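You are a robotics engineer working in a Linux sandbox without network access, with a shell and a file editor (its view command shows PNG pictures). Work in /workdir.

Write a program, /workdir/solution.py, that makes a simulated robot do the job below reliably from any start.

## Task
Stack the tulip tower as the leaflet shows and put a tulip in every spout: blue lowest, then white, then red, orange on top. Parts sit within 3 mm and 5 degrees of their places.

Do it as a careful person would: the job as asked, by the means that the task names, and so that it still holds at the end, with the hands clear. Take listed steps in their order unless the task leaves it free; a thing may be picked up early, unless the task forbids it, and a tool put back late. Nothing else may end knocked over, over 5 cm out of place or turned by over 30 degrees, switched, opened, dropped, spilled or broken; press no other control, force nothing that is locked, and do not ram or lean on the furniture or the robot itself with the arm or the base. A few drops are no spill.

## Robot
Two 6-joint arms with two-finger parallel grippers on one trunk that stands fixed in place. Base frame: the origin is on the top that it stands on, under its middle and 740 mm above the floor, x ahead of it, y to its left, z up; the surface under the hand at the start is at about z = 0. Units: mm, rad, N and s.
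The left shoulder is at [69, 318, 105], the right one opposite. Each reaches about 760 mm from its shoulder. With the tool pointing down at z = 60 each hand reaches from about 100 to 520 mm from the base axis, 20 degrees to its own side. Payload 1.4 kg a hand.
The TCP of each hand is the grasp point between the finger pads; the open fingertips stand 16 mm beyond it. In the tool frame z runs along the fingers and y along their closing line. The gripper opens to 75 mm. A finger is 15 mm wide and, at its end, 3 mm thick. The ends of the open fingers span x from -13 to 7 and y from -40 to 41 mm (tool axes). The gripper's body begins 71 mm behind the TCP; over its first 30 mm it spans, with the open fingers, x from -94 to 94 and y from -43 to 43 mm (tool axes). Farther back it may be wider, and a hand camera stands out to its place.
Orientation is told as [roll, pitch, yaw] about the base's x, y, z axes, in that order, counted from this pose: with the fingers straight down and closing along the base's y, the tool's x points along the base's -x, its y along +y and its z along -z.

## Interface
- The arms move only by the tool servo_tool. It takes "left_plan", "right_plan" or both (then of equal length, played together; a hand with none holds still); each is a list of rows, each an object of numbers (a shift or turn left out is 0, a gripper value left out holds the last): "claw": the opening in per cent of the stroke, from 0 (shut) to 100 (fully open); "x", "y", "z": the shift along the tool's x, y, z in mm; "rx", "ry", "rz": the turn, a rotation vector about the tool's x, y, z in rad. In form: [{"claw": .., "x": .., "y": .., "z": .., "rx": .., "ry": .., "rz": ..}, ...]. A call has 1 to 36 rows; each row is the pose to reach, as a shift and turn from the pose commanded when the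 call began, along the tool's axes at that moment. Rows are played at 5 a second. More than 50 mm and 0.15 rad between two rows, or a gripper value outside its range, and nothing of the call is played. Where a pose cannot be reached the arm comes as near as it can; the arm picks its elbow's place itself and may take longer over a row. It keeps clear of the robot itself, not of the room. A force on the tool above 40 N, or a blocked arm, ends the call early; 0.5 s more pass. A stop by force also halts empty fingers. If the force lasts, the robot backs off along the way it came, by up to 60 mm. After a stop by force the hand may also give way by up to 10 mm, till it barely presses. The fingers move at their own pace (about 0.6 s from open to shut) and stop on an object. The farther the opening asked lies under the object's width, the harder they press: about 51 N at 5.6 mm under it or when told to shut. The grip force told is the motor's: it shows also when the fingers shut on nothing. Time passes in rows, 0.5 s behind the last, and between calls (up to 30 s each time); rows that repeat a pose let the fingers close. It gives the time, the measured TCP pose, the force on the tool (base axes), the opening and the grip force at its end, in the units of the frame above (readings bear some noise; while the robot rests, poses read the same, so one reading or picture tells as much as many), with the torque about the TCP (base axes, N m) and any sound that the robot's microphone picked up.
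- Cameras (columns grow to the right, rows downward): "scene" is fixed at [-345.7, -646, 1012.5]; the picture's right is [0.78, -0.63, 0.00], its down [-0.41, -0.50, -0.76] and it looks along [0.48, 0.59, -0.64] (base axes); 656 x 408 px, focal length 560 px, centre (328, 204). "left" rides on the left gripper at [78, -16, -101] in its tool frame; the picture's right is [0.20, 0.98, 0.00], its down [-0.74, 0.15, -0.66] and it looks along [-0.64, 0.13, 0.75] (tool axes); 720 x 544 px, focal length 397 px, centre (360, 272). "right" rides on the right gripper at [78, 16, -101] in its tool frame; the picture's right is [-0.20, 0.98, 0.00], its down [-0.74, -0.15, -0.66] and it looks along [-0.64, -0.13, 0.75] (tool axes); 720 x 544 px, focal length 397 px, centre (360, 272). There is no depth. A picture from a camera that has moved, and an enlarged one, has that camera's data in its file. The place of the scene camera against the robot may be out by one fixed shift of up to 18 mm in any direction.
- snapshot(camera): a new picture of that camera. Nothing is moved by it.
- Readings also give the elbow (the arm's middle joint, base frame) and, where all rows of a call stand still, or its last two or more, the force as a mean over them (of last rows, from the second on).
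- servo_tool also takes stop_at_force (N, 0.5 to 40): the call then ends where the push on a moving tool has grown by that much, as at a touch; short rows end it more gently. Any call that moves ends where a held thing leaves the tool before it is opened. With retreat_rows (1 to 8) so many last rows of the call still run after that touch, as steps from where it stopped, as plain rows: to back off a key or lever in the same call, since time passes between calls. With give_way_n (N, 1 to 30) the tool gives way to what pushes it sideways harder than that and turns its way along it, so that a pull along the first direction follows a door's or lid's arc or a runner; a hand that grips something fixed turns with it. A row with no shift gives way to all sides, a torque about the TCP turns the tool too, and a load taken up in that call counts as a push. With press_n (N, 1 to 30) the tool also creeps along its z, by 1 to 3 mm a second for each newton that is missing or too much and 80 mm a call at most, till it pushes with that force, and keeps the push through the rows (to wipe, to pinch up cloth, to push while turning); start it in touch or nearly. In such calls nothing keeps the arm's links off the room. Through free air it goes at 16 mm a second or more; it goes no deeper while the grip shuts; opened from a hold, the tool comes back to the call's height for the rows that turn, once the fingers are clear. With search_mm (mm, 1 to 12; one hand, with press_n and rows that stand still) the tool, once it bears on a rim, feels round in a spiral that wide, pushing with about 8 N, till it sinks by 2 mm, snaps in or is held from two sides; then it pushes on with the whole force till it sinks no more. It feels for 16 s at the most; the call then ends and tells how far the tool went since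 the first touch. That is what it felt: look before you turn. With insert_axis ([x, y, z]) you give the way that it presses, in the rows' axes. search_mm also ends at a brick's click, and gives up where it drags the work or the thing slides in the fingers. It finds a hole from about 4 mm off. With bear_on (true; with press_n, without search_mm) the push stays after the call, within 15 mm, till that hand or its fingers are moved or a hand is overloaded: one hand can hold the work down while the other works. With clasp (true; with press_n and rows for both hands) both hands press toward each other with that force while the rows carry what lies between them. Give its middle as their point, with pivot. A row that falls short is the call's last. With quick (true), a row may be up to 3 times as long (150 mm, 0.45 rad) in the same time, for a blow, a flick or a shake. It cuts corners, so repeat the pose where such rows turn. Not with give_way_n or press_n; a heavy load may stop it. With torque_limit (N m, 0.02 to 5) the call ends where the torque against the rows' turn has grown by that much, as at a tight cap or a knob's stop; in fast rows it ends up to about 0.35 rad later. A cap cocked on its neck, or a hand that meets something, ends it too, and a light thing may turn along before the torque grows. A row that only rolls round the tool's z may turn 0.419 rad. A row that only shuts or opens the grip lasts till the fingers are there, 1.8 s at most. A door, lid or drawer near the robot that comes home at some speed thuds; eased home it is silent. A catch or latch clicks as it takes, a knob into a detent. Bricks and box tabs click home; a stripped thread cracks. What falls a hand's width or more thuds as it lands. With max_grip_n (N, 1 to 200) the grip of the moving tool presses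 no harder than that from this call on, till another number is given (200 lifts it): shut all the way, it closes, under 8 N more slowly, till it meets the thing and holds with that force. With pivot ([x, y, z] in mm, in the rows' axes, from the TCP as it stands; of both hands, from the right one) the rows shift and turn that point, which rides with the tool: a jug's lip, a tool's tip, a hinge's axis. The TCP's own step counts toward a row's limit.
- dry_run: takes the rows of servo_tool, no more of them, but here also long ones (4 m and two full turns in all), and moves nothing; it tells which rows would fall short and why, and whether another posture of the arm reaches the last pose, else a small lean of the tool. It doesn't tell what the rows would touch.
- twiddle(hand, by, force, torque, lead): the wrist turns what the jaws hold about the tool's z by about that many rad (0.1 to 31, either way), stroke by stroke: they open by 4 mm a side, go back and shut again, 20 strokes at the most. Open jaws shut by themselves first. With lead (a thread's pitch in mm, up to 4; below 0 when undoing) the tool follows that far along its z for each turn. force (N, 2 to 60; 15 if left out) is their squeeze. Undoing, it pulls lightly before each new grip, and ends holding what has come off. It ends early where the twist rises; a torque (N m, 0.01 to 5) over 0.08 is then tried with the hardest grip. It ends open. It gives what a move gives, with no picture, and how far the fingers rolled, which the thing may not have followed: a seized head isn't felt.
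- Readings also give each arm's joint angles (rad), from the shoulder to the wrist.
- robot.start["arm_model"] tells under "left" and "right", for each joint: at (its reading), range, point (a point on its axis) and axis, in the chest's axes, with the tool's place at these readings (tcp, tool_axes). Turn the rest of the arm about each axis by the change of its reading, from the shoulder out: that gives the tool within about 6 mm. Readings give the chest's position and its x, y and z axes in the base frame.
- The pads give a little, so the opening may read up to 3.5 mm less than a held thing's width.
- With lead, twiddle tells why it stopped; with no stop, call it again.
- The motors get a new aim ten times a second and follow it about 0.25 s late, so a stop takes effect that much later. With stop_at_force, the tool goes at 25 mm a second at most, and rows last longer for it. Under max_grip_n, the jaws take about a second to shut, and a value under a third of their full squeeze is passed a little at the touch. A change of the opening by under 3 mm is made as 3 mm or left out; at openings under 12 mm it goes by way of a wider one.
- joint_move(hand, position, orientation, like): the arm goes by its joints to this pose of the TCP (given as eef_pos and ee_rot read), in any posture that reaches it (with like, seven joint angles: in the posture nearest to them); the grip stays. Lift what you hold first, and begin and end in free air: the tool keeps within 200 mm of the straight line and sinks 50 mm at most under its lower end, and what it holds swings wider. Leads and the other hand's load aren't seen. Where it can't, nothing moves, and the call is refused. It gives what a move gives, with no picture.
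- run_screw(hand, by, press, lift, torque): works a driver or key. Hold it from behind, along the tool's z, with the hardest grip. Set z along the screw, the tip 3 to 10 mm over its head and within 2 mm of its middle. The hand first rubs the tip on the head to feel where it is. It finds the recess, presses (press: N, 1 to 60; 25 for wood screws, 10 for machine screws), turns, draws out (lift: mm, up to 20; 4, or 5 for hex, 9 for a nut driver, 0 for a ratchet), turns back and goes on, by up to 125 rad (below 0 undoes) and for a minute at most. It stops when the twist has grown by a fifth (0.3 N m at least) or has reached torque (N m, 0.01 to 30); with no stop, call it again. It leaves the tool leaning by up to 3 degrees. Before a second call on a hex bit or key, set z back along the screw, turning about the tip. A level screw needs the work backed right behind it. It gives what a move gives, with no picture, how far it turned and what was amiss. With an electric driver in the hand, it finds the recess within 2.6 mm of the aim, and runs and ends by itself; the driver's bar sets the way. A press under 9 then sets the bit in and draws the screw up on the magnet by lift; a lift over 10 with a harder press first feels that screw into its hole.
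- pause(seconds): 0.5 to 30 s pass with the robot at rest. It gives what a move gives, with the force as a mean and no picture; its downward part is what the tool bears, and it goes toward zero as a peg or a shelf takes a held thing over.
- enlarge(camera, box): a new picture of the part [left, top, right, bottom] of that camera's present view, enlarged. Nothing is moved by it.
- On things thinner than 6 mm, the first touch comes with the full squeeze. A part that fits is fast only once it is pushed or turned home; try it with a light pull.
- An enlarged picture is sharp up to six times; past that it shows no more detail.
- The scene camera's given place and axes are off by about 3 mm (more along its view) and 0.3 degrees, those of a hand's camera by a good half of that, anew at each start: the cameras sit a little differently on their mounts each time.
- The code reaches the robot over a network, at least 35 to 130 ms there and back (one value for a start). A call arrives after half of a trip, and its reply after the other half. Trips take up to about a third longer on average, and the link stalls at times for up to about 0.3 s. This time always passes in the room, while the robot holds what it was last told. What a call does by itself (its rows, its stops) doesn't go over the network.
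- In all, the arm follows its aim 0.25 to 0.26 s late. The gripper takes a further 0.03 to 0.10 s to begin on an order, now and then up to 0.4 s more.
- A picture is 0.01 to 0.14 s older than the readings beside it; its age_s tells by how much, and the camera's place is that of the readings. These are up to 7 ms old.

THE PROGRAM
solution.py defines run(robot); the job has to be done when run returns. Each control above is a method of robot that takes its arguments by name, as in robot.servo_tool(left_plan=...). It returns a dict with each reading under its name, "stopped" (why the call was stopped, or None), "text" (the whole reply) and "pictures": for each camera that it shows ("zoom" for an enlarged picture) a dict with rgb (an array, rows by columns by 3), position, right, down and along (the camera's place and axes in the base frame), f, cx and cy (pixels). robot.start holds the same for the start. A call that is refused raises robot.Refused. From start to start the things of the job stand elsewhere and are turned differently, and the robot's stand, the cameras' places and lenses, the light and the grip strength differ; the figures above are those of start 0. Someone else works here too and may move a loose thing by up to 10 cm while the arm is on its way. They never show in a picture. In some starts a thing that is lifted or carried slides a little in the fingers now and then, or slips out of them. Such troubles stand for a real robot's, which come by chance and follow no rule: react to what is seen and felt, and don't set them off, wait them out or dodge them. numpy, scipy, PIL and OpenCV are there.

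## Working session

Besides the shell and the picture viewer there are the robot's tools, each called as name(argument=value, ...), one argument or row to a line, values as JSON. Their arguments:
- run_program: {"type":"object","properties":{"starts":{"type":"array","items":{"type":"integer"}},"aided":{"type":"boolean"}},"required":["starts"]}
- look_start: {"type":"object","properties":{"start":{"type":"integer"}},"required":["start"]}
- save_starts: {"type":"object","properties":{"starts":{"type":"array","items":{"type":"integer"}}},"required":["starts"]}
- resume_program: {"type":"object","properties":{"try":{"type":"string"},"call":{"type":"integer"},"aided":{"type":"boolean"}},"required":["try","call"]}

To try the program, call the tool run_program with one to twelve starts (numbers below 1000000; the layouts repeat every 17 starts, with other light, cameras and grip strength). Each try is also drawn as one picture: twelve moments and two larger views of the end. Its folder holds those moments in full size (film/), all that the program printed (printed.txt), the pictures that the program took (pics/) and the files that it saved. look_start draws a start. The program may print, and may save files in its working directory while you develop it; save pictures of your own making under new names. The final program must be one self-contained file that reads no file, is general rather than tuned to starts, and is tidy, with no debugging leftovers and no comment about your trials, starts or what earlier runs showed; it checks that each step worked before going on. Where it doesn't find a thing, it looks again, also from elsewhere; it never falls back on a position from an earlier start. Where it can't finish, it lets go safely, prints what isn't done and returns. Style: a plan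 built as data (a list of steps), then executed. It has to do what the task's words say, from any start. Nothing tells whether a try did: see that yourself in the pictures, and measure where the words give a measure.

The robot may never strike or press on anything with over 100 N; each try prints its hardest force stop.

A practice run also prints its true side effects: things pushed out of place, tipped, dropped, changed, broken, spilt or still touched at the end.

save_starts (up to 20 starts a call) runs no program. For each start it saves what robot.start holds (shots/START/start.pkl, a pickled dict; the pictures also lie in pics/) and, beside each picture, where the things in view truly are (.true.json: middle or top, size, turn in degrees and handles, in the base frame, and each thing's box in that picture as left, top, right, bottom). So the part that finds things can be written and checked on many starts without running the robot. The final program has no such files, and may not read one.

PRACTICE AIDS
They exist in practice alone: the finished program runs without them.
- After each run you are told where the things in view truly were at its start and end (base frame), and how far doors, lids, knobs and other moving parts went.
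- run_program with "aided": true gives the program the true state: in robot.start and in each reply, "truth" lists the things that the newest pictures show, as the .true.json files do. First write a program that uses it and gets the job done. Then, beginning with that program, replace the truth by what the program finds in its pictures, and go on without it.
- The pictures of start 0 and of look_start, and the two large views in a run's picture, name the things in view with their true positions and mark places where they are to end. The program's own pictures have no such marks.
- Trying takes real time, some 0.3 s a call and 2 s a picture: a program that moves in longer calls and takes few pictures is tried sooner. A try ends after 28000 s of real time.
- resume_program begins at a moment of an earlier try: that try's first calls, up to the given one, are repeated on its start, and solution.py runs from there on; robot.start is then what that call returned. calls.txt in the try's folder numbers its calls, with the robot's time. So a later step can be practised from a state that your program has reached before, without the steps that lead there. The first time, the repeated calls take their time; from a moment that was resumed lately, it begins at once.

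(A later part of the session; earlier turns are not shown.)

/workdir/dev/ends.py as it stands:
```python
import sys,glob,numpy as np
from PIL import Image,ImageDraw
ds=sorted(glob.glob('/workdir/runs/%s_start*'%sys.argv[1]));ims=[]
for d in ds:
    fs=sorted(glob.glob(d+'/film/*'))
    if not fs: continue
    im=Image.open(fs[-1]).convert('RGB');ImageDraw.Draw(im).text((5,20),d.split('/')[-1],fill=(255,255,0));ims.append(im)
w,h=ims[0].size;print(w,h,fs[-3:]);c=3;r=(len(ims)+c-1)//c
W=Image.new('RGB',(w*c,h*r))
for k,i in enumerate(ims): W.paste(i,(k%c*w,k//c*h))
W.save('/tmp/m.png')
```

```bash
cd /workdir/dev; cat p8_bench.py; cat g6.py; cat z_dev.py x5.py
```

```text
# ---------------------------------------------------------------- the bench: what is known of it, and looking at it

SPOTS = np.array([(x, y, 0.0) for x in range(60, 670, 15) for y in range(-600, 760, 15)])
CHINA = [PLINTH, LARGE, MEDIUM, SMALL, SPIRE]
LEAFLET_ZONE = Shape()
LEAFLET_ZONE.hull([(x, y, z) for x, z in ((400, 0), (540, 275), (800, 275), (800, 0)) for y in (-700, 800)], BLACK)
LEAFLET_ZONE.done()
BLOSSOM_POINTS = np.concatenate([ring(8) * radius + EZ * z for radius in (3, 7) for z in (93, 99, 105)])
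STEM_POINTS = EZ * np.arange(28, 80, 2)[:, None]
SEEN, SURE = 0.27, 0.45
FINE, NEAR = Search((), (4, 3, 2, 1.5)), Search((1,), (8, 6, 4, 3, 2, 1.5))
WIDER = [Search((1, 0.4, 0.15), (12, 9, 7, 5, 4, 3, 2, 1.5), 4),
         Search((2, 0.8, 0.3), (16, 12, 9, 7, 5, 4, 3, 2, 1.5), 16)]


class Bench:
    """The robot, the things whose places it knows, and the groups of things that it misses, by their kinds."""

    def __init__(self, robot):
        self.robot, self.rng = robot, np.random.default_rng(0)
        self.arms = [Arm(robot, name) for name in SIDES]
        self.postures = {arm: np.concatenate([airy_postures(arm, self.rng) for _ in range(6)]) for arm in self.arms}
        picture = robot.start["pictures"]["scene"]
        self.scene = Lens("scene", picture, Body(camera_pose(picture), pivot=np.zeros(3)))
        holders = [[holder] + [seated(SOME_TULIP, holder, seat) for seat in HOLDER.seats["hole"]]
                   for holder in (standing(HOLDER), standing(HOLDER))]
        groups = [[standing(LEAFLET)]] + holders + [[standing(kind)] for kind in CHINA]
        self.things, self.missing = [], {whole(group): group for group in groups}
        self.clues, self.surveyed = [], False

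    def other(self, arm):
        return self.arms[1 - self.arms.index(arm)]

    def nearest_arm(self, point):
        return min(self.arms, key=lambda arm: norm(point - arm.shoulder))

    def all(self, *kinds):
        return [thing for thing in self.things if thing.kind in kinds]

    def group(self, thing):
        """A thing with all that sits on it."""
        return [thing] + [other for other in self.things if thing in other.chain()[1:]]

    def landmarks(self):
        """The things to fit pictures by. Tulips that are only surmised serve while the holders are still full."""
        unfit = (LEAFLET, SOME_TULIP) if self.surveyed else (LEAFLET,)
        return [thing for thing in self.things if thing.kind not in unfit]

    def attach(self, thing, arm):
        """A thing goes over into a hand."""
        thing.local, thing.parent, thing.seat = inv(arm.tool.pose) @ thing.pose, arm.tool, None
        thing.pivot, arm.load, arm.hold = place(inv(thing.local), 3 * EZ), thing, arm.gap
        thing.doubt = thing.play = spread((1.5, 1, 1.5), (1.5, 2.5, 1.5) if thing.kind.is_tulip else (0.7, 2, 0.7))

    def forget(self, thing):
        """Takes a thing out of its hand, and with all on it out of what is known or missed."""
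        group = next((group for group in self.missing.values() if group[0] is thing), self.group(thing))
        self.things = [other for other in self.things if other not in group]
        self.missing = {kind: others for kind, others in self.missing.items() if thing not in others}
        for arm in self.arms:
            arm.load = None if arm.load is thing else arm.load
        return group

    def put(self, thing, where):
        """Notes that a thing is about at a place; that it sits well there remains to be seen."""
        self.things = self.forget(thing) + self.things
        if where.parent:
            thing.become(seated(thing.kind, where.parent, where.seat))
            thing.seat, thing.doubt = None, spread(2, 3)
        else:
            thing.become(standing(thing.kind, where.seat, 4, 5))

    def lose(self, thing, places=()):
        """Notes that a thing is missing, with all that sits on it, and at which places it might be."""
        self.clues.append((thing, thing.centre, places))
        group = self.forget(thing)
        thing.become(standing(thing.kind))
        self.missing[whole(group)] = group

    def fixtures(self):
        stands = [arm.errors[STAND] for arm in self.arms]
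        return [(MAST, step_pose(np.mean(stands, 0)))] + [
            (PEDESTAL, step_pose(stand) @ frame(arm.shoulder)) for arm, stand in zip(self.arms, stands)]

    def bodies(self):
        """All that can hide something."""
        fixed = [Body(pose, shape=shape) for shape, pose in self.fixtures()]
        return self.things + fixed + [body for arm in self.arms for body in arm.bodies()]

    def scenery(self, but=()):
        """All that stands in the arms' way."""
        unknown = [] if self.all(LEAFLET) else [(LEAFLET_ZONE, np.eye(4))]
        return self.fixtures() + unknown + [(thing.shape, thing.pose) for thing in self.things if thing not in but]

    def space(self, arm, avoid=(), alone=False):
        """The room of an arm, in which the other one is also avoided at some postures, or not at all."""
        other, load = self.other(arm), arm.load and (arm.load.shape, arm.load.local)
        shapes = [shape for links in other.frames(np.array([other.angles, *avoid])) for shape in other.shapes(links)]
        return Space(arm, self.scenery([arm.load]), arm.gap, load, [] if alone else shapes)

    def move(self, arm, goals, insist=True):
        """Takes an arm to the first of some postures to which there is a clear way; the other may have to make way."""
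        space = self.space(arm)
        for goal in goals:
            if travel(goal, arm.angles) < 1:
                return
            for corners in space.routes(arm.angles, goal, self.rng):
                path = space.pace(corners)
                if arm.allows(path):
                    return arm.drive(path)
        if not insist:
            raise Trouble(f"no clear way for the {arm.name} arm")
        space, other = self.space(arm, alone=True), self.other(arm)
        corners = next((corners for goal in goals for corners in space.routes(arm.angles, goal, self.rng)), goals)
        way = np.concatenate([np.linspace(*pair, 5) for pair in zip(corners, np.roll(corners, -1, 0))])
        self.station(other, lambda lens, _: other.side * lens.eye[1] / 3000, avoid=way, insist=False)
        self.move(arm, goals, False)

    def station(self, arm, merit, targets=(), avoid=(), company=None, insist=True):
        """Takes an arm to a clear posture of high merit that faces one of the targets, if there are any.

        The merit is a function of its lens there and of the solids that would then be about, with company in
        place of the other arm if given.
        """
        space, postures = self.space(arm, avoid), self.rng.permutation(self.postures[arm])[:20000]
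        options = [facing(arm, postures, target, 450 // len(targets)) for target in targets]
        options = np.concatenate(options + [postures[:40 if options else 300]])
        options = np.r_[[arm.angles], self.rng.permutation(options)]
        room = np.minimum(space.clearance(options) - ROOM, space.height(options) - CRUISE) - arm.spare
        options = options[room >= min(5, room.max())][:200]
        rest = self.scenery() + (company or self.other(arm).shapes())
        merits = [merit(arm.lens.at(links[6] @ arm.camera.local), Solids(rest + arm.shapes(links)))
                  for links in arm.frames(options)]
        away = travel(options, arm.angles)
        self.move(arm, options[np.argsort(away / 6000 + 0.03 * (away > 1) - merits)[:4]], insist)

    def picture(self, lens, centre=None, radius=None):
        """A new picture, enlarged to a ball if one is given."""
        zoom = 1 if centre is None else min(lens.size[1] / 2 / (radius * lens.scale(centre)), 6)
        if zoom < 1.3:
            picture = self.robot.snapshot(camera=lens.name)["pictures"][lens.name]
        else:
            half = lens.size / 2 / zoom
            middle = np.clip(lens.project(centre), half, lens.size - half)
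            box = np.rint([middle - half, middle + half]).astype(int).ravel().tolist()
            picture = self.robot.enlarge(camera=lens.name, box=box)["pictures"]["zoom"]
        if lens is not self.scene:
            return View(lens.name, picture, lens.camera)
        return View(lens.name, picture, Body(np.eye(4), spread(2, 0.03), pivot=np.zeros(3), parent=lens.camera))

    def fit(self, views, groups, needed=(), wider=WIDER):
        """Fits groups of things to views, without the views that don't agree.

        Gives the fit if the needed things show, each with what sits on it.
        """
        for thing in {link for group in groups for body in group for link in body.chain() if isinstance(link, Thing)}:
            thing.loosen()
        fit = Fit([(view, group) for view in views for group in groups], self.bodies(), NEAR)
        for afresh in filter(None, (fit.slots, [arm.load for arm in self.arms if arm.load in fit.slots])):
            fit.improve(FINE, afresh)
        wanted = [self.group(thing) for thing in needed]

        def agrees(view, dissent):
            if any(fit.denies(group, view) for group in wanted):
                return False
            return not fit.denies(view=view) and fit.dissent(view) <= dissent

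        for search in wider:
            if not (wanted and all(map(fit.shows, wanted)) and all(agrees(view, 0.15) for view in views)):
                fit.improve(search)
        sound = [view for view in views
                 if agrees(view, 0.6 if any(fit.shows(group, view) for group in wanted) else 0.3)]
        if sound == views and all(map(fit.shows, wanted or [None])):
            for arm in self.arms:
                if arm.tool in fit.slots:
                    arm.learn()
            return fit
        fit.restore(fit.before)
        return self.fit(sound, groups, needed) if 0 < len(sound) < len(views) else None

    def orient(self, arm):
        """Finds where a hand truly is from the known things in its view. Gives that view, or None if none showed."""
        view = self.picture(arm.lens)
        return view if self.fit([view], [self.landmarks()], (), WIDER * (1 if self.surveyed else 2)) else None

    def inspect(self, arm, thing, shun):
        """Looks at a thing from nearby and above, but not from the places to shun, to which this one is added."""
        points = np.r_[BLOSSOM_POINTS, STEM_POINTS] if thing.kind.is_tulip else thing.shape.vertices[::3]
        points = place(thing.pose, points)

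        def merit(lens, solids):
            seen = lens.sees(points, solids, 20 if thing.kind.is_tulip else 2 * thing.shape.reach).mean()
            again = max((np.exp(-norm(lens.eye - eye) / 120) for eye in shun), default=0)
            return seen * (1 + unit(lens.eye - thing.centre)[2]) * lens.scale(thing.centre) ** 0.3 - 1.2 * again

        self.station(arm, merit, [points.mean(0)])
        shun.append(arm.lens.eye)
        return self.orient(arm)

    def identify(self, lens, wide, kinds, spots, fallen, barren):
        """What fits best at the likeliest spots of a wide view: the share of edges that show, its kind, pose and view.

        Spots where nothing fits are added to the barren ones, which are passed over.
        """
        results, model = [(0, None, None, None)], kinds[len(kinds) // 2]
        size = max(kind.shape.reach for kind in kinds) + 45
        for spot in leads(wide, model, spots, self.bodies())[:len(barren) + 3]:
            if results[-1][0] < SURE and all(norm(spot - other) > 40 for other in barren):
                centre = spot + model.shape.middle * EZ
                view = wide if model.shape is LEAFLET.shape else self.picture(lens, centre, size)
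                share, kind, pose = recognise(view, kinds, spot, self.bodies(), fallen)
                results.append((share, kind, pose, view))
                if 0.15 < share < SURE:
                    middle = place(pose, kind.shape.middle) * (1, 1, 0)
                    results.append((*recognise(view, kinds, middle, self.bodies(), fallen), view))
                if max(share, results[-1][0]) < SEEN:
                    barren.append(spot)
        return max(results, key=lambda result: result[0])

    def scan(self, lens, wide, spots, fallen):
        """Seeks the missing things at spots in a wide view. Gives each thing found, with the view that shows it."""
        found = []
        for telltales in dict.fromkeys(kind.telltales for kind in self.missing):
            barren = []
            while kinds := [kind for kind in self.missing if kind.telltales == telltales]:
                share, kind, pose, view = self.identify(lens, wide, kinds, spots, fallen, barren)
                if share < SEEN:
                    break
                group = self.missing.pop(kind)
                group[0].local = pose
                group[0].doubt = table_doubt(group[0], 4, 2)
                self.things += group
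                found.append((view, group[0]))
        return found

    def search(self, spots, lenses=None):
        """Seeks the missing things with all or some lenses in turn, each time where least has been seen."""
        samples = self.rng.permutation(spots)[:300] + 35 * EZ
        unseen, found = np.ones(len(samples)), []

        def merit(lens, solids):
            return lens.sees(samples, solids, 60) @ unseen / unseen.sum()

        for lens in lenses or [self.scene] + [arm.lens for arm in self.arms]:
            if not self.missing:
                break
            if lens is self.scene:
                for arm in self.arms:
                    self.station(arm, lambda _, solids: 3 * merit(self.scene, solids))
                view = self.picture(lens)
            else:
                arm = next(arm for arm in self.arms if arm.lens is lens)
                self.station(arm, merit, self.rng.choice(samples, 4, p=unseen / unseen.sum()))
                view = self.orient(arm) or self.picture(lens)
            unseen[lens.sees(samples, solids_of(self.bodies()), 60)] *= 0.05
            found += self.scan(lens, view, spots, True)
        return found

    def read_tulip(self, tulip, view):
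        """The kind that a view shows in a tulip's place: SOME_TULIP if that isn't plain, None if nothing is there."""
        solids, paints = solids_of(self.bodies()), np.array([*TULIPS, BLACK])
        stem, blossom = (points[view.sees(points, solids, depth)] for points, depth in
                         ((place(tulip.pose, STEM_POINTS), 9), (place(tulip.pose, BLOSSOM_POINTS), 20)))
        across = np.arange(-2, 3)[:, None, None] * unit(np.cross(tulip.pose[:3, 2], tulip.centre - view.eye))
        green = view.paint_at(GREEN, view.project(stem + across)).max(0)
        green = green[(green > 0.5) | (view.paint_at(BLACK, view.project(stem)) < 0.5)]
        votes = view.paint_at(paints[:, None], view.project(blossom))
        votes = votes[:-1, (votes[-1] < 0.5) | (votes[:-1].max(0) > 0.5)]
        shares = votes.sum(1) / max(votes.shape[1], 1)
        plain = votes.shape[1] > 24 and shares.max() > max(0.4, 3 * np.sort(shares)[-2])
        kind = TULIPS[paints[shares.argmax()]] if plain else SOME_TULIP
        if len(green) > 9 and green.mean() < 0.15 and kind in (SOME_TULIP, TULIPS[WHITE]):
            return None
        return kind if len(green) > 9 and green.mean() > 0.6 else SOME_TULIP

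    def read_holder(self, holder):
        """Finds out which tulip stands in which of a holder's holes. Views from two places have to agree on each."""
        arm = self.nearest_arm(holder.centre)
        unread, shun = {seated(SOME_TULIP, holder, seat): {} for seat in HOLDER.seats["hole"]}, [arm.lens.eye]
        self.things = [thing for thing in self.things if thing.parent is not holder] + list(unread)
        for look in itertools.takewhile(lambda _: unread, range(8)):
            view = self.inspect(arm, list(unread)[look % len(unread)] if look else holder, shun)
            views = [view, self.picture(self.scene, holder.centre + 45 * EZ, 130)] if view else []
            fit = views and self.fit(views, [self.landmarks()], [holder])
            for view, tulip in itertools.product(fit.views if fit else [], list(unread)):
                kind = self.read_tulip(tulip, view) if tulip in unread else SOME_TULIP
                if kind is not SOME_TULIP:
                    tulip.paint_as(kind or SOME_TULIP)
                    if norm(view.eye - unread[tulip].setdefault(kind, view.eye)) > 40:
                        del unread[tulip]
                        if kind is None:
                            self.things.remove(tulip)

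    def level_scene(self, found):
        """Corrects the scene camera's height and tilt by the sizes of things that stand on the table."""
        self.scene.camera.doubt = spread((0.1, 0.1, 10), (0.3, 0.3, 0.01))
        for _, thing in found:
            thing.doubt = table_doubt(thing, 20, 3)
        sightings = [(view, self.group(thing)) for view, thing in found]
        Fit(sightings, self.bodies(), Search((), (4, 3, 2, 2, 1.5, 1.5)))
        self.scene.camera.doubt = None
        for _, thing in found:
            thing.doubt = table_doubt(thing, 2, 1)

    def survey(self):
        """Finds all things, and learns the true places of the scene camera and of the hands."""
        found = self.scan(self.scene, self.picture(self.scene), SPOTS, False)
        for arm in self.arms:
            arm.take_command()
            start = arm.tool.pose
            out = unit((start[:3, 3] - arm.shoulder) * [1, 1, 0])
            for shift, tilt, step in ((70 * EZ, 0.25, 12), (170 * EZ - 40 * out, 0.75, 25)) * int(start[2, 3] < 170):
                arm.glide(nudged(start, np.r_[shift, np.cross(out, EZ) * tilt], start[:3, 3]), step, least=0.3)
        self.level_scene(found + self.search(SPOTS, [self.scene] * 2))
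        for arm in self.arms:
            shun, china = [], sorted(self.all(*CHINA), key=lambda thing: abs(norm(thing.centre - arm.shoulder) - 380))
            views = (self.inspect(arm, thing, shun) for thing in (china * 6)[:6])
            if len(list(itertools.islice(filter(None, views), 3))) < 2:
                raise Trouble(f"the {arm.name} hand's camera shows too little to tell where the hand is")
        self.search(SPOTS, ([arm.lens for arm in self.arms] + [self.scene]) * 3)
        for holder in self.all(HOLDER):
            self.read_holder(holder)
        self.surveyed = True
"""yaw of the stacked parts against the plinth, as the fit before each case left them"""
from cs import *
import sys
for d in sys.argv[1:]:
    prev=None;print(d)
    for c in cases(d):
        if prev is not None and prev['stack'][1] in ('measure','confirm','audit') and prev['ok']:
            b,_,_,_=restore(d,c,[]) ; pl=b.all(PLINTH)[0]
            row=[]
            for k in CHINA:
                t=b.all(k)[0]
                if t is pl or pl in t.chain()[1:] or (t.parent in [a.tool for a in b.arms]):
                    y=np.degrees(np.arctan2(t.pose[1,0],t.pose[0,0]));row.append('%5.1f'%((y+45)%90-45))
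            ld=[(a.name[0],a.load.kind.name[:3]) for a in b.arms if a.load]
            n=prev['things'][prev['needed'][0]] if prev['needed'] else None
            if prev['stack'][1]=='confirm' and n:
                t=b.things[[i for i,x in enumerate(c['things']) if x[0]==n[0]][0]]
                print(prev['k'],'after',n[0][:6],last,np.round((t.pose[:3,3]-pl.pose[:3,3])[:2]),' '.join(row))
            elif ld and ld[0][1] in('lar','med','sma','spi'): print(prev['k'],'    ',ld,' '.join(row))
            last=ld or last
        prev=c


# ---- development hooks (never part of the final program)
import pickle, time, os
from PIL import Image
np.set_printoptions(precision=1, suppress=True, linewidth=200)
TIMES, T0 = {}, time.time()
def LOG(*a):
    with open('dev.log', 'a') as f: f.write(' '.join(map(str, a)) + '\n')
class Recorder:
    def __init__(self, robot):
        self._r, self.start, self.Refused, self.n, self.t = robot, robot.start, robot.Refused, 0, 0
        self.f = open('calls.pkl', 'wb'); pickle.dump(robot.start, self.f); self.truth = None
    def __getattr__(self, name):
        def call(**kw):
            t0 = time.time()
            try: r = getattr(self._r, name)(**kw); e = TIMES.setdefault(name + ':' + kw.get('camera', ''), [0, 0]); e[0] += 1; e[1] += time.time() - t0
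            except self.Refused as e:
                pickle.dump((name, None, str(e)), self.f); LOG('REFUSED', name, e); raise
            self.n += 1; self.t = r.get('time_s', self.t)
            s = {k: v for k, v in r.items() if k != 'pictures'}
            s['pictures'] = {c: dict(p, rgb=cv2.imencode('.png', np.asarray(p['rgb']), [cv2.IMWRITE_PNG_COMPRESSION, 1])[1]) for c, p in r.get('pictures', {}).items()}
            pickle.dump((name, kw, s), self.f); self.f.flush()
            if r.get('truth'): self.truth = r['truth']
            if r.get('stopped'): LOG('STOPPED', self.n, r['stopped'])
            return r
        return call
def _draw(view, bodies, others):
    im = np.clip(255 * (view.rgb / 255) ** .8, 0, 255).astype(np.uint8).copy()
    S = solids_of(dict.fromkeys(list(bodies) + list(others)))
    for b in bodies:
        e = Edges(view, b.shape, b.pose, S, 500)
        for p, w in zip(e.pixels, e.weights):
            cv2.circle(im, tuple(np.rint(p * 16).astype(int)), 12, (0, 255, 0) if w > .5 else (255, 0, 255), -1, cv2.LINE_AA, 4)
    return im
_fit = Bench.fit
_count = itertools.count()
DRAW = True
def _dev_fit(self, views, groups, needed=(), *o):
    k = next(_count); t = time.process_time()
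    made = []
    init, improve = Fit.__init__, Fit.improve
    if getattr(init, 'spy', 0): init, improve = init.spy
    outer = Fit.__init__, Fit.improve
    def spy(f, *a, **kw):
        init(f, *a, **kw); made.append(f); tell(f)
    def spy2(f, s, *a):
        old = f.score(); improve(f, s, *a)
        if f.score() != old: tell(f, 'AFRESH' if a else 'WIDER')
    spy.spy = init, improve
    def tell(f, tag=''):
        sc = lambda b=None, v=None: '%.2f/%d' % (f.tally(b, v)[2] / (f.tally(b, v)[0] + 8), f.tally(b, v)[0])
        txt = ' '.join(v.name[0] + ':' + sc(None, v) for v in views)
        txt += ' | ' + ' '.join(b.kind.name[:5] + ':' + sc([b]) for g in groups for b in g if b in needed or f.denies([b]))
        for a_ in self.arms:
            if a_.tool in f.slots:
                d = offset(f.before[a_.tool][0], a_.tool.local, a_.tool.anchor); txt += ' | %s %s %s' % (a_.name[0], d[:3], d[3:] / DEG) if abs(d[:3]).max() > 2 else ''
        for b in needed:
            d = offset(f.before[b][0], b.local, b.anchor); txt += ' | %s %s %s' % (b.kind.name[:5], d[:3], d[3:] / DEG) if abs(d * [1, 1, 1, 60, 60, 60]).max() > .7 else ''
        LOG('  fit', k, 'call', getattr(self.robot, 'n', 0), txt, '%.1fs' % (time.process_time() - t), tag)
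        if DRAW:
            os.makedirs('fits', exist_ok=True)
            for v in views: Image.fromarray(_draw(v, [b for g in groups for b in g], self.bodies())).save('fits/%03d_%s.jpg' % (k, v.name), quality=85)
    Fit.__init__, Fit.improve = spy, spy2
    try: r = _fit(self, views, groups, needed, *o)
    finally: Fit.__init__, Fit.improve = outer
    if r is None: LOG('  fit', k, 'REJECTED')
    return r
Bench.fit = _dev_fit
_rec = recognise
def recognise(view, kinds, spot, known, fallen):
    t = time.process_time(); s, k, p = _rec(view, kinds, spot, known, fallen)
    LOG('  recognise', view.name, spot[:2], '%.2f' % s, k and (k.name, p[:3, 3], round(np.degrees(np.arccos(min(1, p[2, 2]))))), '%.1fs' % (time.process_time() - t))
    return s, k, p
KINDS = {k.name: k for k in CHINA + list(TULIPS.values()) + [SOME_TULIP, HOLDER, LEAFLET]}
def dump_world(bench, name='world.pkl'):
    th = bench.things
    pickle.dump(dict(things=[(t.kind.name, t.pose, th.index(t.parent) if t.parent in th else None, t.seat) for t in th],
                     scene=(bench.scene.camera.local, bench.scene.f), arms=[(a.errors, a.doubt, a.motors, a.way) for a in bench.arms]), open(name, 'wb'))


_run, _survey = run, Bench.survey
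BENCH = []
def _dev_survey(self):
    BENCH.append(self)
    try: _survey(self)
    finally: dump_world(self)
Bench.survey = _dev_survey
def run(robot):
    try: _run(Recorder(robot))
    finally:
        dump_world(BENCH[0], 'end.pkl')
        LOG('END cpu %.0f real %.0f' % (time.process_time(), time.time() - T0))
_measure, _confirm, _carry, _print, _read = Worker.measure, Worker.confirm, Job.carry, print, Bench.read_holder
_mis = lambda t, w: np.round(misfit(t, w) * np.array([1, 1, 1 / DEG]), 1)
def _m(self, arm, where):
    r = _measure(self, arm, where); LOG('   misfit', _mis(arm.load, where)); return r
def _c(self, thing, where, arm=None):
    try: _confirm(self, thing, where, arm)
    finally: LOG('   after', 'arm' if arm else 'AUDIT', thing.kind.name, _mis(thing, where))
def _k(self, thing, take, give, where):
    LOG('ITEM', thing.kind.name, give.arm.name, round(np.degrees(np.arctan2(give.grip[0,2],-give.grip[2,2]))), '%.0f+%.0f' % (take.cost, give.cost), where.parent and where.parent.kind.name, 'call', self.bench.robot.n, 'cpu %.0f real %.0f' % (time.process_time(), time.time() - T0))
    _carry(self, thing, take, give, where)
def _r(self, holder):
    n = self.robot.n; _read(self, holder); LOG('READ', self.robot.n - n, 'calls', [t.kind.name[:3] for t in self.group(holder)[1:]])
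def print(*a):
    LOG('TROUBLE', BENCH[0].robot.n, *a); _print(*a)
Worker.measure, Worker.confirm, Job.carry, Bench.read_holder = _m, _c, _k, _r
```

```bash
cd /workdir/dev; cat p1_geometry.py; cat p9_grasps.py; cat g7.py g8.py; python ends.py 027
```

```text
"""Stacks the tulip tower and puts a tulip in every spout.

Shapes of the things are fitted to the edges in the cameras' pictures. That tells where the things are, and also
where the hands truly are, from which each arm learns the errors of its readings. The plan is at the end of the file.
"""
import contextlib
import copy
import itertools
from dataclasses import dataclass, field

import cv2
import numpy as np
from scipy import linalg, ndimage
from scipy.optimize import linear_sum_assignment
from scipy.sparse import csgraph
from scipy.spatial import ConvexHull
from scipy.spatial.distance import cdist
from scipy.spatial.transform import Rotation

# ---------------------------------------------------------------- geometry (mm, rad, 4 x 4 poses)

EX, EY, EZ = np.eye(3)
DEG = np.pi / 180


def unit(v):
    v = np.asarray(v, float)
    return v / np.maximum(np.linalg.norm(v, axis=-1, keepdims=True), 1e-9)


def norm(v):
    return np.linalg.norm(v, axis=-1)


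def rot(vector):
    return Rotation.from_rotvec(np.asarray(vector, float)).as_matrix()


def rotvec(matrix):
    return Rotation.from_matrix(matrix).as_rotvec()


def frame(position=(0, 0, 0), turn=np.eye(3)):
    position, turn = np.asarray(position, float), np.asarray(turn, float)
    pose = np.zeros(np.broadcast_shapes(position.shape[:-1], turn.shape[:-2]) + (4, 4))
    pose[..., :3, :3], pose[..., :3, 3], pose[..., 3, 3] = turn, position, 1
    return pose


def spin(vector):
    return frame(turn=rot(vector))


def inv(pose):
    back = np.swapaxes(pose[..., :3, :3], -1, -2)
    return frame(-(back @ pose[..., :3, 3:])[..., 0], back)


def place(pose, points):
    return np.asarray(points, float) @ pose[:3, :3].T + pose[:3, 3]


def shifted(pose, by):
    return frame(by) @ pose


def nudged(pose, step, centre):
    """The pose turned by step[3:] about a centre and shifted by step[:3]."""
    return frame(centre + step[:3]) @ spin(step[3:]) @ frame(-centre) @ pose


def offset(start, end, centre):
    """The step with which nudged() takes start to end."""
    change = end @ inv(start)
    return np.r_[place(change, centre) - centre, rotvec(change[:3, :3])]


def turn_between(a, b):
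    a, b = unit(a), unit(b)
    return unit(np.cross(a, b)) * np.arctan2(norm(np.cross(a, b)), a @ b)


def angle_between(a, b):
    return np.arccos(np.clip(np.sum(unit(a) * unit(b), -1), -1, 1))


def along(position, axis):
    """A frame at a position with its z along an axis."""
    return frame(position, rot(turn_between(EZ, axis)) if unit(axis)[2] > -0.999 else rot(EX * np.pi))


def blend(start, end, share):
    step = offset(start, end, start[:3, 3])
    return nudged(start, step * share, start[:3, 3])


def ring(count):
    angle = (np.arange(count) + 0.5) * 2 * np.pi / count
    return np.c_[np.cos(angle), np.sin(angle), np.zeros(count)]


QUARTERS = [spin(EZ * k * np.pi / 2) for k in range(4)]


# ---------------------------------------------------------------- choosing arms, grips and places

CLEAR, DETOUR = 20.0, 200.0


@dataclass
class Access:
    """How a hand takes a thing or leaves it: the thing's turn about its axis, the grip, and the way back (tool axes).

    Its postures are those at the thing, with the thing lifted clear, and with the empty hand drawn back.
    """
    arm: Arm
    cost: float
    turn: np.ndarray = None
    grip: np.ndarray = None
    back: np.ndarray = None
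    postures: np.ndarray = None


@dataclass
class Place:
    """A seat on a parent, or a pose on the table."""
    parent: Thing
    seat: np.ndarray

    @property
    def pose(self):
        return self.parent.pose @ self.seat if self.parent else self.seat

    @property
    def up(self):
        """The way out of it."""
        return self.pose[:3, 2] if self.parent else EZ

    def entry(self, kind):
        """How deep a kind goes into it."""
        if not self.parent:
            return 0.0
        return HOLE_DEPTH if self.parent.kind is HOLDER else kind.entry

    def mouth(self, kind):
        """The point to watch while a thing goes in."""
        return self.pose[:3, 3] + self.up * (self.entry(kind) + 25)

    @property
    def hover(self):
        """How far the empty hand stands back from it."""
        return 45.0 if self.parent else 80.0


def strain(space, tools, reserve):
    """The postures for tool poses, and how awkward they are; the reserve (0 to 1) is kept from stops and obstacles."""
    arm = space.arm
    angles = arm.solve(tools, 0.04 * reserve)
    costs, able = np.full(len(angles), np.inf), ~np.isnan(angles[:, 0])
    if able.any():
        rows = angles[able]
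        gaps = space.clearance(rows, 16)
        sore = 8 * sum(np.exp(-(travel(rows, posture) / 100) ** 2) for posture in arm.sore) ** 3
        costs[able] = (np.where(gaps > 3 * reserve, ((16 - gaps) / 4.5) ** 2, np.inf) + (rows[:, 4] / 0.9) ** 2
                       + (rows[:, 5] / 1.3) ** 2 + (np.maximum(0.22 - arm.leeway(rows), 0) / 0.055) ** 2 + sore)
    return angles, costs


def accesses(space, kind, where, grips, reserve):
    """For each grip, the best access to a thing at a place."""
    turns = spin(EZ * np.arange(kind.turns)[:, None] * 2 * np.pi / kind.turns)
    tools = where.pose @ turns @ np.array([grip for grip, _ in grips])[:, None]
    tried = ~np.isnan(space.arm.solve(tools, 0.04 * reserve)[:, 0]).reshape(len(grips), -1)
    tried &= np.cumsum(tried, 1) % (tried.sum(1, keepdims=True) // 25 + 1) == 0
    first, found = np.full(tried.shape, np.inf), [Access(space.arm, np.inf)] * len(grips)
    if tried.any():
        first[tried] = strain(space, tools[tried], reserve)[1]
    g, t = np.nonzero(np.isfinite(first) & (first <= np.sort(first)[:, :7].max(1, keepdims=True)))
    if len(g):
        tools = tools[g, t]
        fingers = tools[:, :3, 2]
        up = np.broadcast_to(where.up, fingers.shape)
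        rise, backs = up * (where.entry(kind) + CLEAR), [unit(up - fingers), -fingers, up]
        shifts = [rise * share for share in (0, 0.5, 1)]
        shifts += [back * where.hover * share for back in backs for share in (0.35, 0.7, 1)]
        angles, costs = strain(space, frame(np.array(shifts)) @ tools, reserve)
        angles, costs = angles.reshape(len(shifts), -1, 6), costs.reshape(-1, 3, len(g)).max(1)
        for b, k in np.ndindex(len(backs), len(g)):
            grip, cost = grips[g[k]]
            cost += max(costs[0, k], costs[1 + b, k]) + 0.4 * b
            if cost < found[g[k]].cost:
                found[g[k]] = Access(space.arm, cost, turns[t[k]], grip, where.hover * backs[b][k] @ tools[k, :3, :3],
                                     angles[[0, 2, 5 + 3 * b], k])
    return found


def cheapest(takes, gives):
    """The cost and the pair of accesses of the best move, from lists that agree in their arms and grips."""
    return min(((take.cost + give.cost, take, give) for take, give in zip(takes, gives)), key=lambda row: row[0])


class Planner:
    """Finds which arm takes which thing where, straight or by way of a place between.

    It may plan for a later time, when some things will be at foreseen poses.
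    """

    def __init__(self, bench, foreseen=()):
        self.bench, self.foreseen = bench, dict(foreseen)

    def options(self, thing, where=None, holder=None):
        """The accesses to a thing at its place or another: with all arms and grips, or as an arm now holds it."""
        kind, where = thing.kind, where or Place(thing.parent, thing.local)
        obstacles = self.bench.scenery([thing, *self.foreseen])
        obstacles += [(other.shape, pose) for other, pose in self.foreseen.items()]
        arms, grips = ([holder], [(inv(thing.local), 0)]) if holder else (self.bench.arms, kind.grips)
        return [access for arm in arms
                for access in accesses(Space(arm, obstacles, kind.opening), kind, where, grips, 0 if holder else 1)]

    def free_places(self, parent, seat):
        taken = [thing.seat for thing in self.bench.things if thing.parent is parent]
        return [Place(parent, pose) for pose in parent.kind.seats[seat] if not any(pose is other for other in taken)]

    def stopovers(self, thing):
        """Sets of places where a thing can wait, the better set first: empty holes for a tulip, and the bare table."""
        bench, shape = self.bench, thing.shape
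        if thing.kind.is_tulip:
            yield [hole for holder in bench.all(HOLDER) for hole in self.free_places(holder, "hole")]
        for room in (40, 15):
            spots = bench.rng.uniform((140, -450, 0), (520, 620, 0), (300, 3))
            room += shape.reach
            spots = spots[Solids(bench.scenery([thing])).distance(spots + 20 * EZ, np.full(len(spots), room)) >= room]
            yield [Place(None, frame(spot, rot(EZ * bench.rng.uniform(0, 2 * np.pi))) @ thing.kind.rests[0])
                   for spot in spots[:50]]

    def choose(self, things, places, holder=None):
        """The thing to take next, how to take and to leave it, and where. The hardest straight move comes first."""
        takes = [[Access(holder, 0)] if holder else self.options(thing) for thing in things]
        gives = [self.options(things[0], goal, holder) for goal in places]
        costs = np.array([[min(cheapest(take, give)[0], DETOUR) for give in gives] for take in takes])
        straight = [(t, p) for t, p in zip(*linear_sum_assignment(costs)) if costs[t, p] < DETOUR]
        if not straight:
            return self.detour(things, places, self, holder)
        t, p = max(straight, key=lambda pair: cheapest(takes[pair[0]], gives[pair[1]])[2].cost)
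        return things[t], *cheapest(takes[t], gives[p])[1:], places[p]

    def shelve(self, holder):
        """The same for setting down what an arm holds at any stopover."""
        for stops in self.stopovers(holder.load):
            moves = [(holder.load, Access(holder, 0), *self.options(holder.load, stop, holder), stop) for stop in stops]
            if any(move[2].cost < np.inf for move in moves):
                return min(moves, key=lambda move: move[2].cost)
        raise Trouble(f"there is no place to set down the {holder.load.kind.name}")

    def detour(self, things, places, later, holder=None):
        """The same for a move to a stopover, from which a later planner can go on to one of the places."""
        takes = [[Access(holder, 0)] if holder else self.options(thing) for thing in things]
        onward = [later.options(things[0], goal) for goal in places]
        for stops in self.stopovers(things[0]):
            detours = [(np.inf,)]
            for stop in stops:
                there = later.options(things[0], stop)
                rest = min(cheapest(there, give)[0] for give in onward)
                if rest < np.inf:
                    there = self.options(things[0], stop, holder)
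                    for thing, take in zip(things, takes):
                        cost, first, second = cheapest(take, there)
                        detours.append((cost + rest, thing, first, second, stop))
            best = min(detours, key=lambda detour: detour[0])
            if best[0] < np.inf:
                return best[1:]
        raise Trouble(f"no arm can bring the {things[0].kind.name} to its place")
"""the tulip against its spout through an insertion: tangential, normal, axial offsets of foot and head"""
from cs import *
import sys
d=sys.argv[1];ks=[range(int(a.split('-')[0]),int(a.split('-')[1])+1) for a in sys.argv[2:]]
for c in cases(d):
    if any(c['k'] in r for r in ks) and c['stack'][1] in ('measure','confirm'):
        b,views,groups,needed=restore(d,c);b.surveyed=True
        t=needed[0];par=needed[1] if len(needed)>1 else t.parent
        def tell():
            seat=min((par.pose@s for s in par.kind.seats['spout']),key=lambda s:norm(s[:3,3]-t.pose[:3,3]))
            up=seat[:3,2];tang=unit(np.cross(EZ,up));nor=np.cross(tang,up)
            y=np.degrees(np.arctan2(par.pose[1,0],par.pose[0,0]))
            return ' '.join(str(np.round((place(t.pose,z*EZ)-place(seat,z*EZ))@np.array([tang,nor,up]).T,1)) for z in (0,98))+' yaw %.1f'%((y+45)%90-45)
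        s=tell();b.fit(views,groups,needed);print(c['k'],c['n'],c['stack'][1:4:2],s,'->',tell())
from cs import *
import sys
d=sys.argv[1];play=float(sys.argv[2]);st=None
yaw=lambda t:(np.degrees(np.arctan2(t.pose[1,0],t.pose[0,0]))+45)%90-45
for c in cases(d):
    if c['k']<52: continue
    b,views,groups,needed=restore(d,c);b.surveyed=True;pl=b.all(PLINTH)[0]
    pl.play=spread((.8,.8,0),(0,0,play))
    if st: pl.local,pl.doubt=st
    f=b.fit(views,groups,needed);st=pl.local,pl.doubt
    if f and c['stack'][3]=='insert' or c['stack'][1]=='audit': print(c['k'],needed[-1].kind.name[:5],' '.join('%5.1f'%yaw(b.all(k)[0]) for k in CHINA),'plinth edges %d'%f.tally([pl])[0],'sd %.2f'%(np.sqrt(pl.doubt[5,5])/DEG),flush=True)
640 400 ['/workdir/runs/027_start228/film/09_987s.png', '/workdir/runs/027_start228/film/10_1159s.png', '/workdir/runs/027_start228/film/11_1320s.png']
```

View /tmp/m.png

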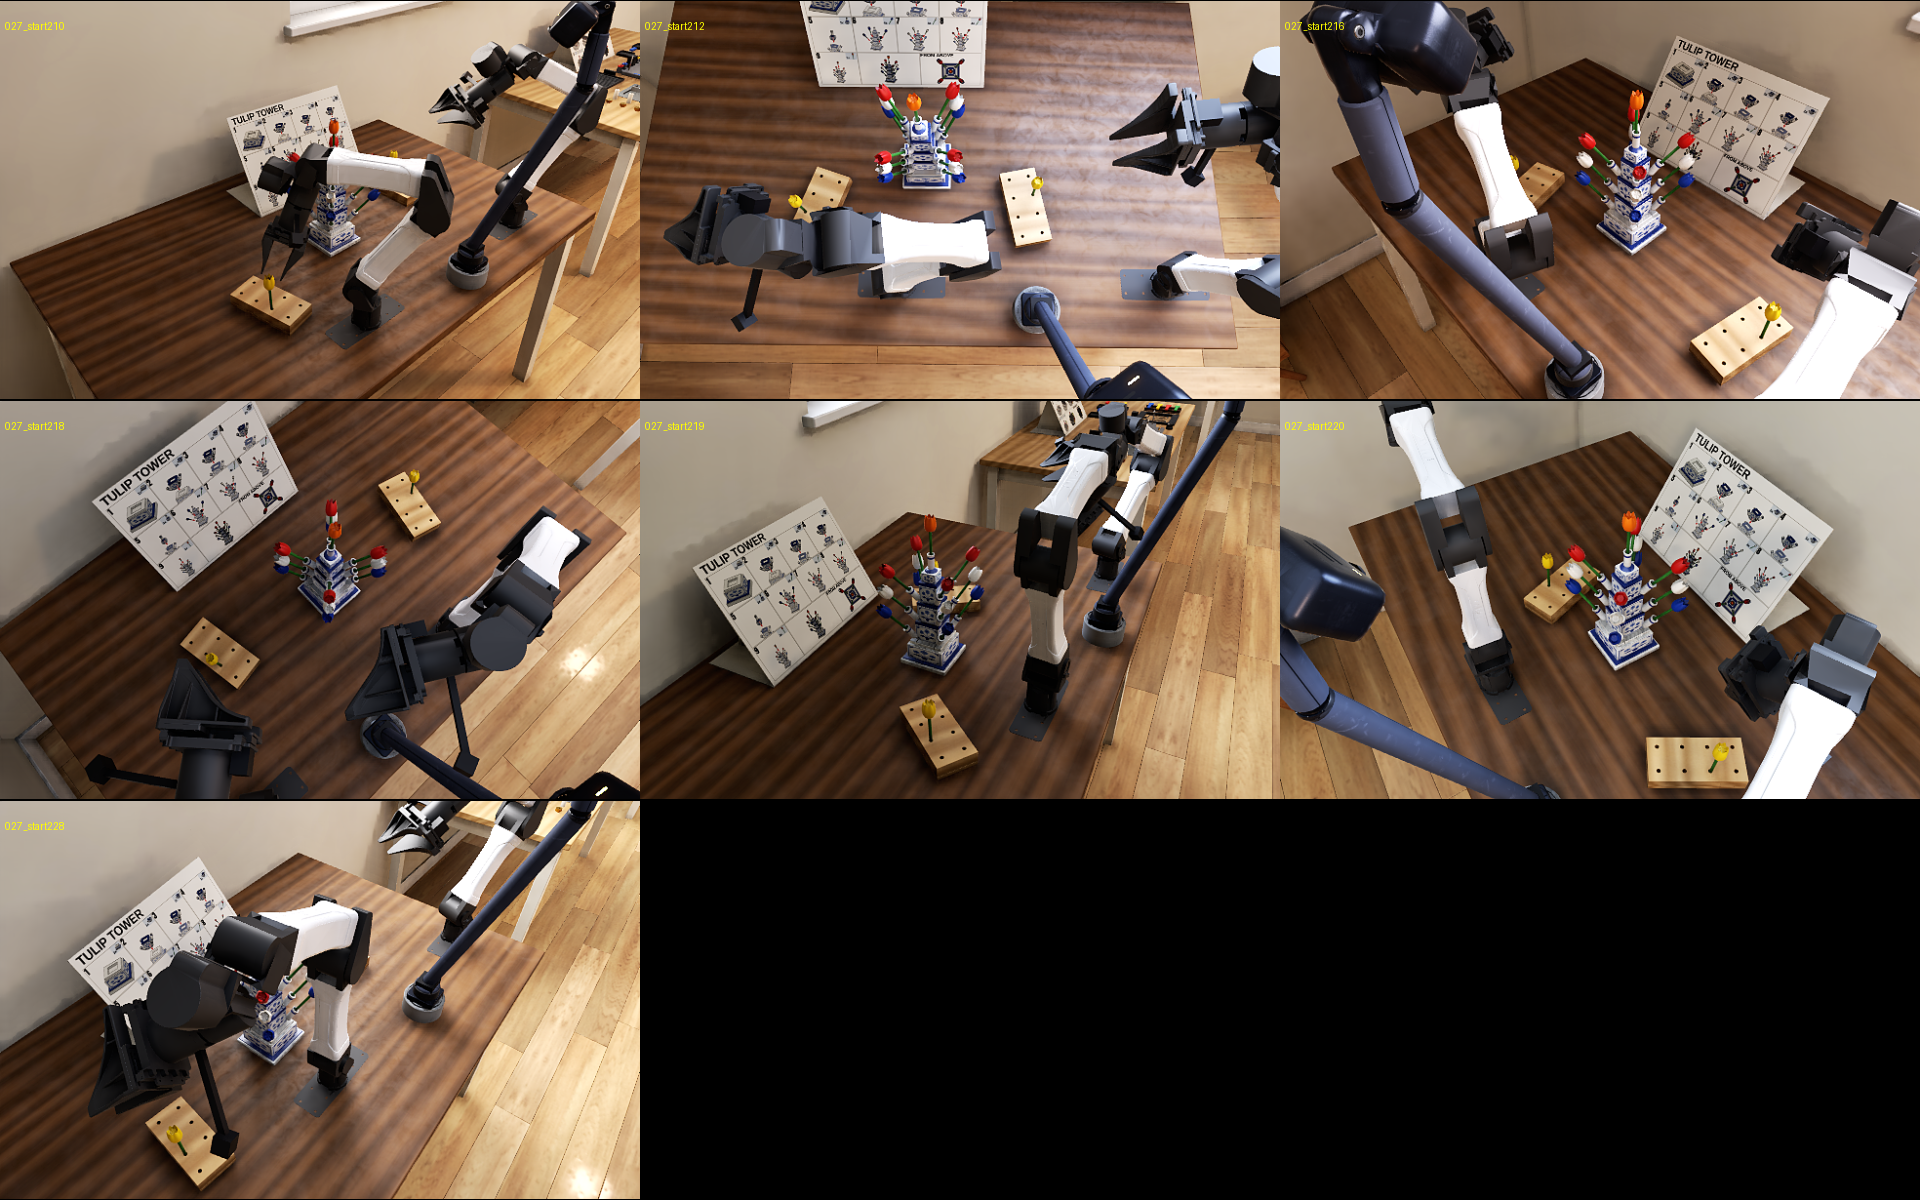

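```bash
cd /workdir/dev; cp -r /workdir/dev /tmp/dev_backup_027; ls /workdir/runs/027_start228 /workdir/runs/027_start228/film; grep -n -B12 -A25 "not where it was" /workdir/runs/027_start228/dev.log | cut -c1-220
```

```text
/workdir/runs/027_start228:
calls.pkl
calls.txt
dev.log
end.pkl
film
film.png
fits
pics
printed.txt
solution.py
world.pkl

/workdir/runs/027_start228/film:
00_0s.png
01_29s.png
02_81s.png
03_150s.png
04_213s.png
05_304s.png
06_431s.png
07_605s.png
08_796s.png
09_987s.png
10_1159s.png
11_1320s.png
186-  fit 101 call 465 l:0.83/85 r:0.81/693 s:0.82/560 | mediu:0.74/130 white:0.88/299 | white [-0.  -1.   0.1] [-0.5  0.4  0.8] | mediu [-0.5 -0.3 -0.2] [ 0.1 -0.  -0.8] 1.0s 
187-   misfit [ 3.  49.   0.2]
188-  fit 102 call 469 l:0.80/100 r:0.81/685 s:0.83/528 | mediu:0.75/126 white:0.87/304 | mediu [-0.5 -0.4 -0.1] [ 0.1 -0.  -0.8] 0.8s 
189-   misfit [ 2.8 35.6  0.2]
190-  fit 103 call 473 l:0.81/102 r:0.80/689 s:0.83/524 | mediu:0.75/126 white:0.87/304 | mediu [-0.5 -0.4 -0.1] [ 0.1 -0.  -0.8] 0.9s 
191-   misfit [ 0.3 35.3  0.3]
192-  fit 104 call 478 l:0.77/232 r:0.80/642 s:0.81/490 | mediu:0.75/126 white:0.84/209 | mediu [-0.5 -0.4 -0.1] [ 0.   0.  -0.8] 0.9s 
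193-   misfit [ 1.1 -0.2  0.4]
194-  fit 105 call 483 l:0.71/79 r:0.79/607 s:0.80/445 | white:0.77/172 0.8s 
195-   after arm white tulip [ 0.8 -0.2  4.1]
196-ITEM white tulip right 40 2+1 medium tier call 483 cpu 242 real 1476
197-  fit 106 call 488 r:0.68/754 | holde:0.55/23 red t:0.20/50 0.5s 
198:TROUBLE 488 Trying again, as the white tulip is not where it was.
199-  fit 107 call 491 l:0.84/649 |  0.2s 
200-  fit 108 call 494 l:0.84/651 r:0.70/702 s:0.56/89 | white:0.77/115 red t:0.19/52 | white [ 0.1  0.  -1.2] [-0.6  1.3 -0. ] 0.8s 
201-   after AUDIT white tulip [ 0.1 -0.9  2. ]
202-ITEM white tulip right 40 4+1 medium tier call 494 cpu 248 real 1509
203-  fit 109 call 499 r:0.72/570 | holde:0.56/30 0.4s 
204-  fit 110 call 501 r:0.71/462 | holde:0.58/26 0.5s 
205-  fit 111 call 508 r:0.72/417 l:0.80/454 s:0.80/404 | mediu:0.72/79 white:0.81/222 | white [ 0.8 -1.6 -0.3] [-1.3 -0.3  1.1] | mediu [-0.5 -0.2 -0.1] [ 0.   0.  -0.8] 1.0s 
206-   misfit [ 3.1 52.2  1.9]
207-  fit 112 call 512 r:0.72/441 l:0.78/423 s:0.81/385 | mediu:0.74/109 white:0.80/186 | mediu [-0.4 -0.2 -0.1] [ 0.  -0.  -0.8] 1.2s 
208-   misfit [ 3.6 29.3  0.7]
209-  fit 113 call 517 r:0.72/441 l:0.78/427 s:0.81/393 | mediu:0.75/111 white:0.84/203 | mediu [-0.4 -0.2 -0.1] [ 0.  -0.  -0.8] 1.0s 
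210-   misfit [ 0.2 35.8  0.2]
211-  fit 114 call 522 r:0.71/463 l:0.81/378 s:0.81/358 | mediu:0.73/122 white:0.78/105 | mediu [-0.4 -0.2 -0.1] [-0.  -0.  -0.7] 1.0s 
212-   misfit [ 0.5 -0.8  0.2]
213-  fit 115 call 527 r:0.69/390 l:0.78/400 s:0.78/373 | white:0.63/165 | white [-0.7  0.7 -0.2] [0.3 0.7 0.2] 1.0s 
214-   after arm white tulip [ 1.7 -0.7  4.4]
215-ITEM white tulip right 20 2+0 medium tier call 527 cpu 263 real 1609
216-  fit 116 call 532 r:0.70/490 | holde:0.48/18 0.5s 
217-  fit 117 call 534 r:0.75/355 | holde:0.56/21 0.4s 
218-  fit 118 call 546 r:0.78/707 l:0.83/423 s:0.81/547 | mediu:0.74/96 white:0.83/225 | white [ 0.2 -0.8  2.3] [-0.4  1.3  0.1] 1.1s 
219-   misfit [ 1.1 50.1  1.3]
220-  fit 119 call 550 r:0.80/718 l:0.83/405 s:0.81/541 | mediu:0.73/104 white:0.84/226 1.1s 
221-   misfit [ 1.4 32.5  0.2]
222-  fit 120 call 563 r:0.80/728 l:0.83/401 s:0.79/478 | mediu:0.74/104 white:0.81/145 | mediu [-0.4 -0.  -0.2] [ 0.1 -0.  -0.9] 1.1s 
223-   misfit [0.6 0.5 0.5]
```

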